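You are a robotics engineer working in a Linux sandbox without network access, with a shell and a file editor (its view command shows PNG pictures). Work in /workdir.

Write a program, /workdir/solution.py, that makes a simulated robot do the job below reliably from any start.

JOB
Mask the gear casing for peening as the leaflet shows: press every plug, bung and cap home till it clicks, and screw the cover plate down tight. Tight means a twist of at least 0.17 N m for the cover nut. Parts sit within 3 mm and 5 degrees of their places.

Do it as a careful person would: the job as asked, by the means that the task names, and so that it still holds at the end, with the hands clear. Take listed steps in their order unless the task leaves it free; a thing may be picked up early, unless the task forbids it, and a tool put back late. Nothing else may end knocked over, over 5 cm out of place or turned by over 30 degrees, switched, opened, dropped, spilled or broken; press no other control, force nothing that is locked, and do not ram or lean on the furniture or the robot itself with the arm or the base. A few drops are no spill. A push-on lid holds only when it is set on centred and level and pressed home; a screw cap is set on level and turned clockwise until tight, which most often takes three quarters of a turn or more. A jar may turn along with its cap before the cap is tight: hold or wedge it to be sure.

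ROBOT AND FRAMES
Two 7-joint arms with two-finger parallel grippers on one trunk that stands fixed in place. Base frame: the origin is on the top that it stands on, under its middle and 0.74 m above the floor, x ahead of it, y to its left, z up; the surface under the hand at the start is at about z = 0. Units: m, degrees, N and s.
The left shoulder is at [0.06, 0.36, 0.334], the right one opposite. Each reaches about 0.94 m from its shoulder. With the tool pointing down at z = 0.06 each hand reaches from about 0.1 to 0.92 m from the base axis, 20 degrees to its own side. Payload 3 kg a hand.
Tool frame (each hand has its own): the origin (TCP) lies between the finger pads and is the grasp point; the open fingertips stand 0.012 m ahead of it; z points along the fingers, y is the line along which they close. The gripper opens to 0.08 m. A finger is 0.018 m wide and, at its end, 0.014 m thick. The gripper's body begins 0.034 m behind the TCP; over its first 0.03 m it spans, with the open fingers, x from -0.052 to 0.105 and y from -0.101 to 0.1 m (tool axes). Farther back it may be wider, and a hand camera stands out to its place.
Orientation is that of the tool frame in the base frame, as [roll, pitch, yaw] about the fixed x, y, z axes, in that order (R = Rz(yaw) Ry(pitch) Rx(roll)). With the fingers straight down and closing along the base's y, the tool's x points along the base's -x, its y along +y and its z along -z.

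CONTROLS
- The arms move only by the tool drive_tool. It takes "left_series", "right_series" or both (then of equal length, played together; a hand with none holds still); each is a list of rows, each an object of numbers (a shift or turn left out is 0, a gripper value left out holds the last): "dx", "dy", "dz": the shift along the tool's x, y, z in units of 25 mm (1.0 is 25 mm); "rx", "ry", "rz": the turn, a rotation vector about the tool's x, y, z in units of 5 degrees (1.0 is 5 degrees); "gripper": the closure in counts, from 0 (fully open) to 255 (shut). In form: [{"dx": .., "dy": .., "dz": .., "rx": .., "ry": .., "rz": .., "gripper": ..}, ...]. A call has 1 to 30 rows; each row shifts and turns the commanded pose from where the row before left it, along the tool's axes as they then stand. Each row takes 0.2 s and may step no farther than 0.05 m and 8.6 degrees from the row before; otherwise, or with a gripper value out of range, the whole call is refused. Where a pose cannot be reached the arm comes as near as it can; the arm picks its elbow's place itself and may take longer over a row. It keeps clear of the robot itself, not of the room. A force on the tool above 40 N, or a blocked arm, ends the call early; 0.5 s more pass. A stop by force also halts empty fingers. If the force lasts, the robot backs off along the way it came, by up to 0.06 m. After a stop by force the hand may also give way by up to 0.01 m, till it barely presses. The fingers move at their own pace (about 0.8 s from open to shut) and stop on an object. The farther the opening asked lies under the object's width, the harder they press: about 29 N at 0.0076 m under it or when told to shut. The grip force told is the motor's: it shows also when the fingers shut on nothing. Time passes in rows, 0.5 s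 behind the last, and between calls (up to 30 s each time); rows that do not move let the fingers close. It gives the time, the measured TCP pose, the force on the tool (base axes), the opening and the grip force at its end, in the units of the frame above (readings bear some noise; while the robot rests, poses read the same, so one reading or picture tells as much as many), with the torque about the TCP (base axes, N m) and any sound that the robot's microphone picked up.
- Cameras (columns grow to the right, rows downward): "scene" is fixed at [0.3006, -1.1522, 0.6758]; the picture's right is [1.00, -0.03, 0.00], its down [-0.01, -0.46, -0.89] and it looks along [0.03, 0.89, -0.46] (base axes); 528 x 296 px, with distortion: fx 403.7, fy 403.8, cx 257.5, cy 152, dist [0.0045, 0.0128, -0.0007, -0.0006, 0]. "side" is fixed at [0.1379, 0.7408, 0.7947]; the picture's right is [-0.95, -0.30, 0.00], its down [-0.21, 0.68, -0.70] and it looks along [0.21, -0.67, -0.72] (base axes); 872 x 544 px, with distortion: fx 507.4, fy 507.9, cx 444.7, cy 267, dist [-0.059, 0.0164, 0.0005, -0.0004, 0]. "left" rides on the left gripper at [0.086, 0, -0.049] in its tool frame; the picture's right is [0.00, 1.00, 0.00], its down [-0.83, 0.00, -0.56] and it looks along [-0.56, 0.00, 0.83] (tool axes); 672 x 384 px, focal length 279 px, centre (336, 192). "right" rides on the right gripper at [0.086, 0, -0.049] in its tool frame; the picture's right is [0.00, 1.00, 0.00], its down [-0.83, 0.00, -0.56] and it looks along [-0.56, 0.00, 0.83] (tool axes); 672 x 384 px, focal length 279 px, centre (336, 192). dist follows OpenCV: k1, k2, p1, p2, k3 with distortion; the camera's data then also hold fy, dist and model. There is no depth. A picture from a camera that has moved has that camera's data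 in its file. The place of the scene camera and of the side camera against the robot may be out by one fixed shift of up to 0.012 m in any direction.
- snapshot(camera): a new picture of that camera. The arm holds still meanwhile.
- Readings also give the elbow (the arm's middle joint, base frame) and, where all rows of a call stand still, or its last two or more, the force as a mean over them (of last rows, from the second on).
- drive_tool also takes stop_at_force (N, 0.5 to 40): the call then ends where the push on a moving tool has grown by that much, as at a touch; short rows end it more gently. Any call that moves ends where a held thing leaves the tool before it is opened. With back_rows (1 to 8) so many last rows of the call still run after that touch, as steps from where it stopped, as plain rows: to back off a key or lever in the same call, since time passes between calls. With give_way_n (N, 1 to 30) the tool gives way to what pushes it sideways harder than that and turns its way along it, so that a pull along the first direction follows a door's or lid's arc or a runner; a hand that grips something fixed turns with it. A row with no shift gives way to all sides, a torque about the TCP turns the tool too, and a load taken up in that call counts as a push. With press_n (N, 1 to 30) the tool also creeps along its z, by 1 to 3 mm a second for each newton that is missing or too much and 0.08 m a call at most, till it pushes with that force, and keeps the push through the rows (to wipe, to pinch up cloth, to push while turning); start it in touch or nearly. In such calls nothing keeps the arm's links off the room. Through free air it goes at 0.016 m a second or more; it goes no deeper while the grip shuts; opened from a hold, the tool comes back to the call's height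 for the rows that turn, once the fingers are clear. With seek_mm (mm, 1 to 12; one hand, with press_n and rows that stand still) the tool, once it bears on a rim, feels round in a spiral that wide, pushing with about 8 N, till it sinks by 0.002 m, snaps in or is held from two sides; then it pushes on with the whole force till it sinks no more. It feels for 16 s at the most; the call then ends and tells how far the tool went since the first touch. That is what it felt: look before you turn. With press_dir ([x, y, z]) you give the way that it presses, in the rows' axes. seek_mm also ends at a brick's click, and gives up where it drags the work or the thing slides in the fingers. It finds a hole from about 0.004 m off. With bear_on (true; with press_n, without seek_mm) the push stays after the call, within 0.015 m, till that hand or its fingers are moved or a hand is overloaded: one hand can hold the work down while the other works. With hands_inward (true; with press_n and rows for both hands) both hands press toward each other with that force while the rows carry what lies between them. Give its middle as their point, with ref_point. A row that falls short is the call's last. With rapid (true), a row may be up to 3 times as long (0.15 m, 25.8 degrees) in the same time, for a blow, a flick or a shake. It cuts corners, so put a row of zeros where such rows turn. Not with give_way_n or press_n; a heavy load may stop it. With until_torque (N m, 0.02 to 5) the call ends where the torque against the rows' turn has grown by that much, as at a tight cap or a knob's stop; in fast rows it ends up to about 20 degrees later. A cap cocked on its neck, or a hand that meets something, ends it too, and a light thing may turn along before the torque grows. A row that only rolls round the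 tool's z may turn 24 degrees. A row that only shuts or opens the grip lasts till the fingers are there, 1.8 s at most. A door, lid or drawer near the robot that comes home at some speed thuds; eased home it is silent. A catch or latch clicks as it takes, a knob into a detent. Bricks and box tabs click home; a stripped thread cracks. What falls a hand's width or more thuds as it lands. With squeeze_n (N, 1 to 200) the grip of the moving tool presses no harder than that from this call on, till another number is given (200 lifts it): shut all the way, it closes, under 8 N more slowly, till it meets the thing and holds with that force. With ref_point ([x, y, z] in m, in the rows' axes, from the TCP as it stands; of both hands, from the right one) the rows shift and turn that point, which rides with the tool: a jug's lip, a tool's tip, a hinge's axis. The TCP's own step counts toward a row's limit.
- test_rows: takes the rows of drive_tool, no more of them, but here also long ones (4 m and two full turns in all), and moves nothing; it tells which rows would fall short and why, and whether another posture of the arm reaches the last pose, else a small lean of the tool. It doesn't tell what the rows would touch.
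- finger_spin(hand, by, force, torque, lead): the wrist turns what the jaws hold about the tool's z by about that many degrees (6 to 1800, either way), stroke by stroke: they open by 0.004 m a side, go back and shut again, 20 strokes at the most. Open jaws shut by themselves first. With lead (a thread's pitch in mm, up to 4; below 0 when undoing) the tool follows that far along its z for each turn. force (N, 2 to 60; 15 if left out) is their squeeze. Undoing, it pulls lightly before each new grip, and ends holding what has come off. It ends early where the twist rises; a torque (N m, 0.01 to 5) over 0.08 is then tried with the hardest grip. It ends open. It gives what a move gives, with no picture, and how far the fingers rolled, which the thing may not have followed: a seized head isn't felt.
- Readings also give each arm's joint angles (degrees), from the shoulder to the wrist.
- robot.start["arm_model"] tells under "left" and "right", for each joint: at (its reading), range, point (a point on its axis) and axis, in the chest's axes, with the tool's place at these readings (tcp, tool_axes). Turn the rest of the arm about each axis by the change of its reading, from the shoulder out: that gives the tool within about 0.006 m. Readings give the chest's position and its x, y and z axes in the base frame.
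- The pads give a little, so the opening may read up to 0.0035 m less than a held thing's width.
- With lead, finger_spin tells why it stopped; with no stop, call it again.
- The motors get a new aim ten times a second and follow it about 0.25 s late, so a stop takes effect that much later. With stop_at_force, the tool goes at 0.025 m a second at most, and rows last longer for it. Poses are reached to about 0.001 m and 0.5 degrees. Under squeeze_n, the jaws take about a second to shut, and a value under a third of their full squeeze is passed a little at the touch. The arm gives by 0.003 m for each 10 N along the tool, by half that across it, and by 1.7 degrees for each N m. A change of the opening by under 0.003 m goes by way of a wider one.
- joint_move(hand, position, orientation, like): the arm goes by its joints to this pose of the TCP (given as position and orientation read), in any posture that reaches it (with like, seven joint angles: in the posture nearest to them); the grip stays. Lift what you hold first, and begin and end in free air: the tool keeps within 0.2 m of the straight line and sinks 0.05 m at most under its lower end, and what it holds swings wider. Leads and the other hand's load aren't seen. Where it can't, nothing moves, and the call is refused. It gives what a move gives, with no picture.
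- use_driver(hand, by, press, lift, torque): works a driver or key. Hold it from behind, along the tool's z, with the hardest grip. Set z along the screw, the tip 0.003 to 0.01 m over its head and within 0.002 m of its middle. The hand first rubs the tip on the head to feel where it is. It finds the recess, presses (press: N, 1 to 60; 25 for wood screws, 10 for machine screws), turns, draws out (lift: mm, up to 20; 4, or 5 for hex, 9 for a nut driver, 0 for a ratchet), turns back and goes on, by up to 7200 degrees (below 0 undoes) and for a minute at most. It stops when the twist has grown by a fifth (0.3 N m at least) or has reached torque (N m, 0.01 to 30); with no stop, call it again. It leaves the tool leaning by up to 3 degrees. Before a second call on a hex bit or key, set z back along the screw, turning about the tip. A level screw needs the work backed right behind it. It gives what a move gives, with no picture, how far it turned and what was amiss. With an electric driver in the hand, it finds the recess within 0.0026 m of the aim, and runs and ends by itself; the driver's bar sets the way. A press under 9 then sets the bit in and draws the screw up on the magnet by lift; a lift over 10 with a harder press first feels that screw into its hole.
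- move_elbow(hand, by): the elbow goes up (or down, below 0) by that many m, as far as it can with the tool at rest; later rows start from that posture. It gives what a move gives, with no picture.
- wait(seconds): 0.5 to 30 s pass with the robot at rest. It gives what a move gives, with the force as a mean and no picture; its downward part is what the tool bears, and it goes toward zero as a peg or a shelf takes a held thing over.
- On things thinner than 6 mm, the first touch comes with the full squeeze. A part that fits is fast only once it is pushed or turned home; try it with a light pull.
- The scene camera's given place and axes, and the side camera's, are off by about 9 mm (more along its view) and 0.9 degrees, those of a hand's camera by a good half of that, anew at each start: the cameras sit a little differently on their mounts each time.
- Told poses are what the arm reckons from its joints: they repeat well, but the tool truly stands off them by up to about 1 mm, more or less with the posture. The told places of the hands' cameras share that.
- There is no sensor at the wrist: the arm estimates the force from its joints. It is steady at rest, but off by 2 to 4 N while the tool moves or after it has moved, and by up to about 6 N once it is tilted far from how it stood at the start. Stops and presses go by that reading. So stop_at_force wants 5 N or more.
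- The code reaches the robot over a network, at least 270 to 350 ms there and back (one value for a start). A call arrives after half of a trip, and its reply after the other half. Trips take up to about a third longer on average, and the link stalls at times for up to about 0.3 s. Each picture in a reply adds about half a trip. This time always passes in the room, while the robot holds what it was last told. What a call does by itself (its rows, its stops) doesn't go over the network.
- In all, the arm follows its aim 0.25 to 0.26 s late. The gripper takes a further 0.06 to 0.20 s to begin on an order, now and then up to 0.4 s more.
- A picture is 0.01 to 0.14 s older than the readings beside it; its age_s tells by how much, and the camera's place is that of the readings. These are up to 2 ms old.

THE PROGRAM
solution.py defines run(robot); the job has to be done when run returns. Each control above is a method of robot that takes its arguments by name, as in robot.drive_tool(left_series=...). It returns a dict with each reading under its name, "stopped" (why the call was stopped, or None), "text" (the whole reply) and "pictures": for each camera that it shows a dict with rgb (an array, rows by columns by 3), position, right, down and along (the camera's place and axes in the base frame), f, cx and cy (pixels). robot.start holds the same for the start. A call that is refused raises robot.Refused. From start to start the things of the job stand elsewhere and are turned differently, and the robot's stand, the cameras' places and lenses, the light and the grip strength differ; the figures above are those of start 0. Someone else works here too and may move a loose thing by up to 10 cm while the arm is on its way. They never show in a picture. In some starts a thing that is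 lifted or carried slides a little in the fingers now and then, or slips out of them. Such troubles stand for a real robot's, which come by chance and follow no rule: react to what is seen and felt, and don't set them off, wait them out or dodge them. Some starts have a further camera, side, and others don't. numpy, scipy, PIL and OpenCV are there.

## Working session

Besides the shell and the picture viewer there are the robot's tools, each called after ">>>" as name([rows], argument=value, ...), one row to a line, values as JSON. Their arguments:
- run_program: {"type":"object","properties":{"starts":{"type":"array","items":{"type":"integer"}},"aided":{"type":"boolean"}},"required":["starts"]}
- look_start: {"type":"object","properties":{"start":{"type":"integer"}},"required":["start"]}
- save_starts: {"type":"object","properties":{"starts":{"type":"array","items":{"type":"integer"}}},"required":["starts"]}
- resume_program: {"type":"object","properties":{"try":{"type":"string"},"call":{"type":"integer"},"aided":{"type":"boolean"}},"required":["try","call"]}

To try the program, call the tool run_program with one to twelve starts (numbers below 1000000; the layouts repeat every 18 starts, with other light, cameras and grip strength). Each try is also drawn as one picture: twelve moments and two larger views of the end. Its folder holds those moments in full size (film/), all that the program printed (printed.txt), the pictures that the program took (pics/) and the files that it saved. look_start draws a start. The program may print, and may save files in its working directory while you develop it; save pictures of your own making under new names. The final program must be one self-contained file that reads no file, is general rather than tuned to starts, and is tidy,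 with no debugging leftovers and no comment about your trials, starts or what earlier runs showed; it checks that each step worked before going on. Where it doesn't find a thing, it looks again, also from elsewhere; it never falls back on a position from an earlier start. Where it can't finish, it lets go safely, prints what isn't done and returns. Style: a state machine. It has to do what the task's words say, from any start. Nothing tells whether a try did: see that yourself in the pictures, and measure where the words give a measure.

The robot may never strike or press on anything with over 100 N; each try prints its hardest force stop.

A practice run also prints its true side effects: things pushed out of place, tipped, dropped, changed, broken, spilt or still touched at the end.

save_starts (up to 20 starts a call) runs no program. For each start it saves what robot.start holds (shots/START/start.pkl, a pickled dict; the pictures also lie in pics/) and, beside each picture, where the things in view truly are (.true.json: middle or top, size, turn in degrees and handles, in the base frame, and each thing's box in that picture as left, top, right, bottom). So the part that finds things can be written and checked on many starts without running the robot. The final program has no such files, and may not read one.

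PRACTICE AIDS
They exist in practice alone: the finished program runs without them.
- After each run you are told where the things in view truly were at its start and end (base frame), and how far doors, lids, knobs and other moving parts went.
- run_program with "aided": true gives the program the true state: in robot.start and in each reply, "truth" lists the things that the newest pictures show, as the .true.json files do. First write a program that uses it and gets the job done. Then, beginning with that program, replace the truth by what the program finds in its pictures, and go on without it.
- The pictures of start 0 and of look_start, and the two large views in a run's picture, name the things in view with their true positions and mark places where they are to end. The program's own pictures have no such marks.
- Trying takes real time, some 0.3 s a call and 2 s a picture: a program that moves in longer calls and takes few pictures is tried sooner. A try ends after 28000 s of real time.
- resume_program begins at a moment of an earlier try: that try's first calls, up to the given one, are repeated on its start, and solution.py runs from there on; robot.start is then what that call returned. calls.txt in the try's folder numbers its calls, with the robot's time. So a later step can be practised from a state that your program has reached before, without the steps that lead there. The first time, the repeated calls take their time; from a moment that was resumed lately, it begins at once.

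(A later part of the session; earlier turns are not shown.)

```bash
cd /workdir && cat debug.py && cat extra.py && cat build.sh && wc -l src/*.py
```

```text
# ======================= development harness (not part of the final program)
import pickle as _pickle, time as _time, traceback as _tb
np.set_printoptions(suppress=True, precision=1, linewidth=200)
_L = []
_VIEWS = []
_JOB = []
def _log(*a):
    _L.append(' '.join(str(x) for x in a))
def _flush():
    open('log.txt', 'w').write('\n'.join(_L) + '\n')
    _pickle.dump(_VIEWS, open('views.pkl', 'wb'))
_print = print
def print(*a):
    t = _JOB[0].rig.readings['t'] if _JOB else 0
    _log('PRINT', *a); _print(f'[{t:.0f}]', *[str(x)[:160] for x in a])
_call = Rig.call
_N = [0]
def _mm(v): return np.array(v) * 1000
def _TGT(self, h, k, control):
    return np.array(k['position']) if control == 'joint_move' else reduce(Pose.then, map(step_of, k[h + '_series']), self.aims[h]).p
def _wrapcall(self, control, **k):
    h = k.get('hand') or k.get('camera') or ('left' if 'left_series' in k else 'right' if 'right_series' in k else None)
    try:
        r = _call(self, control, **k)
    except Halted as e:
        _log('   REFUSED', control, h, str(e)[:300]); raise
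    _N[0] += 1
    if r['t'] > 1500: _print('WATCHDOG'); raise SystemError
    R = self.readings
    if control == 'snapshot':
        _VIEWS.append(dict(n=_N[0], hand=h, state=_JOB[1], picture={a: b for a, b in r['pictures'][h].items() if a != 'rgb'},
                           readings={a: b for a, b in R.items() if a not in ('pictures', 'arm_model', 'text')}))
        _log(f'  {_N[0]} snapshot {h}')
    elif control != 'wait':
        extra = [l.replace('; the commanded pose is now the measured one', '').replace('stopped in row', 'STOP').replace(' hand)', ')').replace('tool went since the first touch', 'went')[:150] for l in r['text'].split('\n') if l and not l.startswith(('left_', 'right_', 'chest', 't:', 'left joints', 'right joints', 'stops so far'))]
        opts = {a: (round(b, 2) if isinstance(b, float) else b) for a, b in k.items() if a not in ('hand', 'position', 'orientation', 'like', 'left_series', 'right_series', 'press_dir')}
        n = len(k.get(h + '_series', [])) if h else 0
        drift = ''
        if control == 'joint_move': drift = 'd%.0f' % abs(np.array(k['like']) - R[h + '_joint angles']).max()
        _log(f"  {_N[0]} t{R['t']:.1f} {control[:5]}{n or ''} {h[0]}", _mm(R[h + '_position']), 'q', np.round(R[h + '_joint angles']).astype(int), drift,
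             'F', np.array(R[h + '_ft_force']), 'g%.1f/%.0f' % (R[h + '_gripper_width'] * 1000, R[h + '_gripper_force']), 'e', _mm(R[h + '_position'] - _TGT(self, h, k, control)), opts or '', *extra)
    return r
Rig.call = _wrapcall
def _wrapstate(name):
    f = getattr(Job, name)
    def g(self):
        _JOB[:] = [self, name]
        if name in _STOP: raise SystemError
        _log(name.upper(), self.part.kind.name if self.part and name not in ('choose', 'search') else '')
        t = _time.process_time(); s = f(self)
        if name in ('survey', 'search', 'examine'):
            _log('  casing', _mm(self.room.casing.p), round(heading(self.room.casing.R[:, 0]), 2))
            for p in self.room.loose:
                if name != 'examine' or np.linalg.norm(p.pose.p - self.part.pose.p) < 0.11:
                    _log('   ', p.kind.name, _mm(p.pose.p), 't%.0f n%d' % (p.tilt, len(p.sights)), '%.1f' % p.proof if p.proof else '')
        if name == 'survey':
            _pickle.dump(dict(casing=(self.room.casing.p, self.room.casing.R), mounts={h: (c.mount.p, c.mount.R) for h, c in self.rig.cameras.items()}), open('cal.pkl', 'wb'))
        if name in ('choose', 'approach') and self.plan and s in (State.APPROACH, State.GRIP):
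            pl = self.plan; gr = pl.part.pose.inverse().then(pl.pick.tool)
            _log('  plan', pl.hand, pl.part.kind.name, _mm(pl.part.pose.p), 't%.0f' % pl.part.tilt, '->', _mm(pl.target.p), 'cost %.1f %.1f %.1f' % (pl.cost, pl.pick.cost, pl.place.cost),
                 'th%.0f o%.1f z%.1f w%.0f' % (angle_between(-gr.R[:, 2], UP), np.hypot(*gr.p[:2]) * 1000, (gr.p[2] + pl.part.kind.length / 2) * 1000, (pl.pick.opening - pl.part.kind.width) * 1000), 'cpu %.1f' % (_time.process_time() - t))
        if name in ('grip', 'carry') and self.held is not None:
            _log('  held', _mm(self.held.p), 'lean %.1f %.1f' % (np.degrees(np.arctan2(self.held.R[0, 2], -self.held.R[2, 2])), np.degrees(self.held.R[1, 2])), 'shift' if name == 'carry' else '', _mm(self.shift) if name == 'carry' and self.plan.seat else '')
            if name == 'carry': _VIEWS[-1]['held'] = (self.part.kind.name, self.held.p, self.held.R)
        return s
    setattr(Job, name, g)
for _s in State:
    if _s is not State.DONE: _wrapstate(_s.name.lower())
def _spy(owner, name, fmt):
    f = getattr(owner, name) if owner else globals()[name]
    def g(*a, **k):
        r = f(*a, **k); _log('   ', name, fmt(a, r)); return r
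    if owner: setattr(owner, name, g)
    else: globals()[name] = g
_spy(Job, 'stroke', lambda a, r: (round(r[0]), r[1], a[0].rig.readings[a[0].hand + '_torque'][2]))
_spy(None, 'calibrate', lambda a, r: r[1])
_spy(Room, 'in_hand', lambda a, r: r is not None)
_spy(Room, 'shows_at', lambda a, r: (a[2].name, r))
def run(robot):
    try:
        Job(robot).run()
    except SystemError:
        pass
    except Exception:
        _log(_tb.format_exc()); _print(_tb.format_exc()[-900:])
    finally:
        _flush()
_survey = Job.survey
def _s2(self):
    s = _survey(self)
    for h in HANDS: self.rig.drive(h, [closure(0)])
    return s
Job.survey = _s2
#!/bin/bash
# build.sh            final program;  build.sh dev [stop states]   with logging
cd /workdir
if [ "$1" = dev ]; then (cat src/*.py; echo "_STOP='$2'.split()"; cat debug.py; cat extra.py 2>/dev/null) > solution.py; else cat src/*.py > solution.py; fi
python3 -c "import ast;ast.parse(open('solution.py').read())" && python3 -m pyflakes solution.py 2>/dev/null; wc -l solution.py
  117 src/a_geo.py
  105 src/b_arm.py
  117 src/c_things.py
  299 src/d_camera.py
  190 src/e_shapes.py
  360 src/f_room.py
  263 src/g_plan.py
  147 src/h_rig.py
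  424 src/i_job.py
 2022 total
```

```bash
cd /workdir && cat src/a_geo.py src/b_arm.py src/c_things.py
```

```text
"""Masks a gear casing for peening, in the order of the leaflet.

The two hand cameras find the casing, the parts and what stands around them.
A planner picks hand, grip and posture for each part; a state machine then
fetches it, sets it on, drives it home and checks the result.

Lengths are in metres and angles in degrees, in the robot's base frame.
"""
from collections import Counter
from dataclasses import dataclass, field
from enum import Enum, auto
from functools import cached_property, lru_cache, reduce
from itertools import combinations, product

import cv2
import numpy as np
from scipy.ndimage import distance_transform_edt, map_coordinates
from scipy.optimize import least_squares, minimize
from scipy.spatial.transform import Rotation

# --------------------------------------------------------------- geometry

MM = 0.001
UP = np.array([0.0, 0.0, 1.0])
HANDS = ("left", "right")
TOOL_DOWN = np.diag([-1.0, 1.0, -1.0])


def other_hand(hand):
    return HANDS[hand == "left"]


def turn(axis, degrees):
    """Rotation matrices about x, y or z (axis 0, 1, 2), for one angle or many."""
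    angle = np.radians(np.asarray(degrees, float))
    i, j = (axis + 1) % 3, (axis + 2) % 3
    rot = np.zeros(angle.shape + (3, 3))
    rot[..., axis, axis] = 1
    rot[..., i, i] = rot[..., j, j] = np.cos(angle)
    rot[..., j, i] = np.sin(angle)
    rot[..., i, j] = -np.sin(angle)
    return rot


def from_rotvec(vector):
    return cv2.Rodrigues(np.asarray(vector, float))[0]


def to_rotvec(rot):
    return Rotation.from_matrix(rot).as_rotvec()


def unit(vector):
    return vector / np.linalg.norm(vector, axis=-1, keepdims=True)


def angle_between(a, b):
    return float(np.degrees(np.arccos(np.clip(unit(a) @ unit(b), -1, 1))))


def wrap(degrees):
    return (degrees + 180) % 360 - 180


def heading(vector):
    return float(np.degrees(np.arctan2(vector[1], vector[0])))


def across(axis):
    """Two unit vectors at right angles to the axis and to each other."""
    x, y, z = axis
    first = unit(np.array([-y, x, 0.0]) if abs(z) < 0.7 else np.array([z, 0.0, -x]))
    a, b, c = first
    return first, np.array([y * c - z * b, z * a - x * c, x * b - y * a])


def pointing_down(yaw, tilt=0.0):
    """Tool axes with the fingers down; a positive tilt raises the camera."""
    return turn(2, yaw) @ TOOL_DOWN @ turn(1, tilt)


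@dataclass
class Pose:
    p: np.ndarray
    R: np.ndarray

    def place(self, points):
        return np.asarray(points) @ self.R.T + self.p

    def local(self, points):
        return (np.asarray(points) - self.p) @ self.R

    def shifted(self, shift):
        return Pose(self.p + shift, self.R)

    def then(self, other):
        return Pose(self.place(other.p), self.R @ other.R)

    def inverse(self):
        return Pose(-self.p @ self.R, self.R.T)


def leaned(pose, middle, axis):
    """A pose moved to that middle, with its z turned onto that axis by the shortest way."""
    normal = np.cross(pose.R[:, 2], axis)
    angle = np.radians(angle_between(pose.R[:, 2], axis))
    return Pose(np.array(middle), from_rotvec(normal * angle / (np.linalg.norm(normal) + 1e-12)) @ pose.R)


def turn_between(a, b):
    """The angle between two orientations, or between many and one."""
    return np.degrees(np.arccos(np.clip(((a * b).sum((-1, -2)) - 1) / 2, -1, 1)))


def flat_pose(x, y, yaw, z=0.0):
    return Pose(np.array([x, y, z], float), turn(2, yaw))


# ------------------------------------------------------------- kinematics

UPPER_ARM, FOREARM, ELBOW_OFFSET = 0.316, 0.384, 0.0825
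WRIST_TO_TCP = np.array([-0.088, 0.0, 0.207])
JOINT_AXES = (2, 1, 2, 1, 2, 1, 2)
# From each joint to the next one, with the right arm stretched upright.
JOINT_STEPS = np.array([[0, 0, 0], [0, 0, 0], [0, 0, 0], [ELBOW_OFFSET, 0, UPPER_ARM],
                        [-ELBOW_OFFSET, 0, FOREARM], [0, 0, 0], WRIST_TO_TCP])
# Balls that fill the right arm: joint (from 0) that carries it, x, y, z, radius in mm.
ARM_BALLS = np.array([
    [0, 0, 0, -165, 58], [0, 0, -10, -115, 58], [0, 0, -35, -60, 60], [0, 0, -68, 0, 62],
    [1, 0, 68, 0, 62], [1, 0, 35, 60, 60], [1, 0, 10, 115, 58], [1, 0, 0, 170, 58],
    [2, 0, 0, 220, 58], [2, 35, 28, 270, 56], [2, 82, 55, 316, 57],
    [3, 0, -55, 0, 57], [3, -45, -25, 45, 56], [3, -82, 0, 95, 58],
    [4, 0, 0, -240, 56], [4, 0, 35, -185, 46], [4, 0, 70, -130, 38], [4, 0, 82, -70, 40],
    [4, 0, 78, 0, 53], [4, 0, 35, 0, 52],
    [5, 0, 0, 0, 52], [5, -88, 0, -35, 47], [5, -88, 0, 20, 47],
    [6, 0, 0, -130, 46], [6, 0, 50, -122, 34],
    [6, 0, 0, -88, 36], [6, 0, 38, -85, 34], [6, 0, -38, -85, 34],
    [6, 0, 75, -82, 30], [6, 0, -75, -82, 30], [6, 0, 80, -55, 24], [6, 0, -80, -55, 24],
    [6, 0, 40, -55, 24], [6, 0, -40, -55, 24], [6, 0, 0, -55, 24],
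    [6, 88, 0, -52, 24], [6, 60, 0, -85, 18],
    [6, 0, 22, -20, 16], [6, 0, -22, -20, 16], [6, 0, 16, 0, 13], [6, 0, -16, 0, 13]])
BALL_JOINT = ARM_BALLS[:, 0]
BALL_RADIUS = ARM_BALLS[:, 4] * MM
# Balls that fill an arm's foot, from the point under the shoulder, and the camera mast.
FOOT_BALLS = MM * np.array([
    [0, 0, 15, 74], [0, 0, 65, 68], [0, 0, 115, 62], [-80, 0, 45, 72],
    [-35, 45, 10, 50], [-35, -45, 10, 50], [-100, 40, 10, 50], [-100, -40, 10, 50]])
MAST_BALLS = MM * np.array(
    [[0, 0, 25, 54], [45, 0, 92, 30], [0, 0, 85, 42], [-50, 0, 92, 32], [-90, 0, 92, 32]]
    + [[-0.22 * (z - 100), 0, z, 26] for z in range(130, 1000, 35)])


class Arm:
    """Forward and inverse kinematics of one arm; the left is the right one mirrored."""

    def __init__(self, hand, model, chest):
        self.side = 1.0 if hand == "left" else -1.0
        self.mirror = np.array([1.0, -self.side, 1.0])
        self.shoulder = np.array(model["point"][0]) + chest
        self.low, self.high = np.array(model["range"]).T
        self.foot = FOOT_BALLS + np.r_[self.shoulder[:2], 0, 0]

    def _frames(self, joints):
        rot = np.broadcast_to(np.eye(3), (len(joints), 3, 3))
        at = np.zeros((len(joints), 3))
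        for i, axis in enumerate(JOINT_AXES):
            if i < 6:
                at = at + rot @ JOINT_STEPS[i]
                rot = rot @ turn(axis, joints[:, i])
            else:
                at = at + rot @ WRIST_TO_TCP
                rot = rot @ turn(axis, joints[:, i])
            yield at, rot

    def tool(self, joints):
        *_, (at, rot) = self._frames(np.asarray(joints, float)[None])
        return Pose(at[0] * self.mirror + self.shoulder,
                    rot[0] * np.outer(self.mirror, self.mirror))

    def balls(self, joints):
        """Centres of the arm's balls for each row of joint angles."""
        centres = [at[:, None] + (rot @ (ARM_BALLS[BALL_JOINT == i, 1:4].T * MM)).transpose(0, 2, 1)
                   for i, (at, rot) in enumerate(self._frames(np.atleast_2d(joints)))]
        return np.concatenate(centres, axis=1) * self.mirror + self.shoulder

    def postures(self, pose, step=3.0):
        """Postures that reach the pose, by last joint and branch, and their margin to the stops.

        The margin is negative where a posture doesn't exist.
        """
        q7 = np.tile(np.arange(self.low[6] + 2, self.high[6] - 1, step), 2)
        link6 = (pose.R * np.outer(self.mirror, self.mirror)) @ turn(2, -q7)
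        wrist = (pose.p - self.shoulder) * self.mirror - link6 @ WRIST_TO_TCP
        upper, fore = JOINT_STEPS[3], JOINT_STEPS[4]
        bend = ((wrist ** 2).sum(1) - upper @ upper - fore @ fore) / (
            2 * np.linalg.norm(upper) * np.linalg.norm(fore))
        q4 = angle_between(upper, fore) + np.degrees(np.arccos(np.clip(bend, -1, 1)))
        in4 = turn(1, -q4) @ upper + fore
        x, y, z = np.einsum("nij,ni->jn", link6, wrist)
        spread = in4[:, 2] / np.hypot(x, z)
        branch = np.repeat([1, -1], len(q7) // 2)
        q6 = branch * np.arccos(np.clip(spread, -1, 1)) - np.arctan2(x, z)
        q5 = wrap(np.degrees(np.arctan2(0, in4[:, 0])
                             - np.arctan2(y, x * np.cos(q6) + z * np.sin(q6))))
        q6 = wrap(np.degrees(q6) - 70) + 70
        link3 = link6 @ turn(1, -q6) @ turn(2, -q5) @ turn(1, -q4)
        q1 = np.degrees(np.arctan2(link3[:, 1, 2], link3[:, 0, 2]))
        q2 = np.degrees(np.arccos(np.clip(link3[:, 2, 2], -1, 1)))
        q3 = np.degrees(np.arctan2(link3[:, 2, 1], -link3[:, 2, 0]))
        joints = np.vstack([np.c_[q1, q2, q3, q4, q5, q6, q7],
                            np.c_[wrap(q1 + 180), -q2, wrap(q3 + 180), q4, q5, q6, q7]])
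        margin = np.minimum(joints - self.low, self.high - joints).min(1)
        margin[np.tile((abs(bend) > 1) | (abs(spread) > 1), 2)] = -1
        return joints, margin


# A finger from its tip up: z, half of its breadth, and its inner and outer face from the pad.
FINGER_SHAPE = MM * np.array([[12, 9, 0, 14.5], [-12, 10, 0, 18], [-18, 11, 0, 27], [-44, 12, 12, 48]])
# The rest of the hand as boxes: its body, the block behind it, the camera and its bracket.
HAND_BOXES = MM * np.array([
    [[-21, -103, -70], [21, 103, -37]], [[-30, -103, -103], [30, 103, -70]], [[-53, -18, -88], [-21, 18, -43]],
    [[72, -15, -90], [108, 15, -46]], [[30, -6, -105], [72, 6, -72]]])


# ----------------------------------------------------- parts and casing

@dataclass(frozen=True, eq=False)
class Kind:
    """A kind of part. Its own frame has z along its axis, from the end that goes in first."""
    name: str
    colour: str
    rings: np.ndarray      # from, to and radius of the cylinders that make it up
    entry: float           # height of its lower end when it first meets its seat
    seated: float          # the same when it is home
    lying: tuple = ()      # tilts at which it can lie on a level surface

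    @property
    def length(self):
        return self.rings[-1, 1]

    @property
    def radius(self):
        return self.rings[:, 2].max()

    @property
    def handle(self):
        """The cylinder that is gripped."""
        return self.rings[np.argmax(self.rings[:, 1] - self.rings[:, 0])]

    @property
    def width(self):
        return 2 * self.handle[2]


def kind_in_mm(name, colour, rings, entry, seated, lying=()):
    return Kind(name, colour, np.array(rings) * MM, entry * MM, seated * MM, lying)


PLATE_HALF = np.array([23, 51, 5]) * MM
PLATE = kind_in_mm("cover plate", "black", [[0, 10, 23]], 82, 62)
NUT = kind_in_mm("cover nut", "gold", [[0, 3.3, 6], [3.3, 14.8, 12.2]], 82, 72, (90,))
SMALL_BUNG = kind_in_mm("small bung", "orange", [[0, 10, 13.5], [10, 13.6, 20], [13.6, 32, 9.1], [32, 33, 8]],
                        62, 52, (57, 120))
LARGE_BUNG = kind_in_mm("large bung", "green", [[0, 10, 19.6], [10, 13.6, 26], [13.6, 32, 9.1], [32, 33, 8]],
                        62, 52, (57, 132))
WIDE_PLUG = kind_in_mm("wide plug", "blue", [[0, 3, 6.1], [3, 10, 7.1], [10, 13.6, 11.5], [13.6, 33, 8]],
                       62, 52, (65, 101))
STUD_CAP = kind_in_mm("stud cap", "gold", [[0, 20.5, 7.5], [20.5, 22, 6]], 74, 56, (90,))
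SMALL_PLUG = kind_in_mm("small plug", "red", [[0, 3, 2.6], [3, 10, 3.7], [10, 13.6, 8], [13.6, 32, 6], [32, 33, 5]],
                        62, 52, (62, 96))

# The leaflet's steps in order, with the places in the casing's frame (mm) and each hole's radius.
LEAFLET = [
    (PLATE, [(0, -92.5)], 0),
    (NUT, [(-34.5, -92.5), (34.5, -92.5)], 0),
    (SMALL_BUNG, [(0, -13)], 14.75),
    (LARGE_BUNG, [(0, 67)], 20.7),
    (WIDE_PLUG, [(-23, 127), (23, 127)], 7.1),
    (STUD_CAP, [(-70.3, -36.4), (70.3, -36.4), (-70.3, 73.4), (70.3, 73.4)], 0),
    (SMALL_PLUG, [(-73, -127), (73, -127), (-74, 21), (74, 21), (-72, 127), (72, 127)], 3.85)]
KINDS = [kind for kind, _, _ in LEAFLET]
HOLE_EDGE_Z, WINDOW_Z = 60.4 * MM, 61.6 * MM
WINDOW_HALF = np.array([21.7, 12.7]) * MM


@dataclass(eq=False)
class Seat:
    """A place on the casing where one part belongs."""
    kind: Kind
    at: np.ndarray
    hole: float
    filled: bool = False
    done: bool = False
    tries: int = 0

    def outline(self):
        """Points on the edge of the dark opening here, and the way outward from each."""
        if self.kind is PLATE:
            ways = np.repeat([[1, 0, 0], [-1, 0, 0], [0, 1, 0], [0, -1, 0]], 6, axis=0)
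            along = ways[:, [1, 0, 2]] * np.tile(np.linspace(-0.65, 0.65, 6), 4)[:, None]
            return (ways + along) * np.r_[WINDOW_HALF, 0] + np.r_[self.at[:2], WINDOW_Z], ways
        count = 0 if not self.hole else 16 if self.hole < 10 * MM else 28
        ways = turn(2, np.arange(count) * 360 / max(count, 1))[:, :, 0]
        return ways * self.hole + np.r_[self.at[:2], HOLE_EDGE_Z], ways


def make_seats():
    return [Seat(kind, np.array([x * MM, y * MM, kind.seated]), hole * MM)
            for kind, places, hole in LEAFLET for x, y in places]


def block(half_x, half_y, top, x=0, y=0):
    """An upright block from sizes in mm, as its outline and the height of its top."""
    corners = np.array([[1, 1, 0], [-1, 1, 0], [-1, -1, 0], [1, -1, 0]]) * [half_x, half_y, 0]
    return (corners + [x, y, 0]) * MM, top * MM


def post(radius, top, x=0, y=0):
    return (turn(2, np.arange(0, 360, 20))[:, :, 0] * radius + [x, y, 0]) * MM, top * MM


def places_of(kind):
    return LEAFLET[KINDS.index(kind)][1]


CASING_SHAPE = (
    [block(109, 164, 10), block(100, 153, 19), block(91, 144, 52), block(51, 22, 62, 0, -92.5),
     block(12, 165, 31), post(22, 62, *places_of(SMALL_BUNG)[0]), post(28, 62, *places_of(LARGE_BUNG)[0])]
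    + [post(7, 16, x, y) for x in (-99, 99) for y in (-153, 153)]
    + [post(3, 82, *place) for place in places_of(NUT)]
    + [post(13, 62, *place) for place in places_of(WIDE_PLUG)]
    + [post(*size, *place) for place in places_of(STUD_CAP) for size in ((9.5, 56), (4, 74))]
    + [post(9.5, 62, *place) for place in places_of(SMALL_PLUG)])
TRAY_SHAPE = ([block(124, 114, 4)] + [block(2.5, 114, 9.5, x, 0) for x in (-122, 122)]
              + [block(124, 2.5, 9.5, 0, y) for y in (-112, 112)])
RACK_SHAPE = ([block(74.5, 71.5, 12)] + [post(8, 22, x, y) for x in (-48.5, -2) for y in (-46, 0, 46)]
              + [post(11.5, 22, 48, y) for y in (-29, 29)])
# The leaflet leans back from its lower edge, which lies along the y of its frame.
STAND_SHAPE = [block(100 - x / 2, 212, min(12 + 1.75 * x, 275), 100 + x / 2) for x in range(0, 160, 2)]
```

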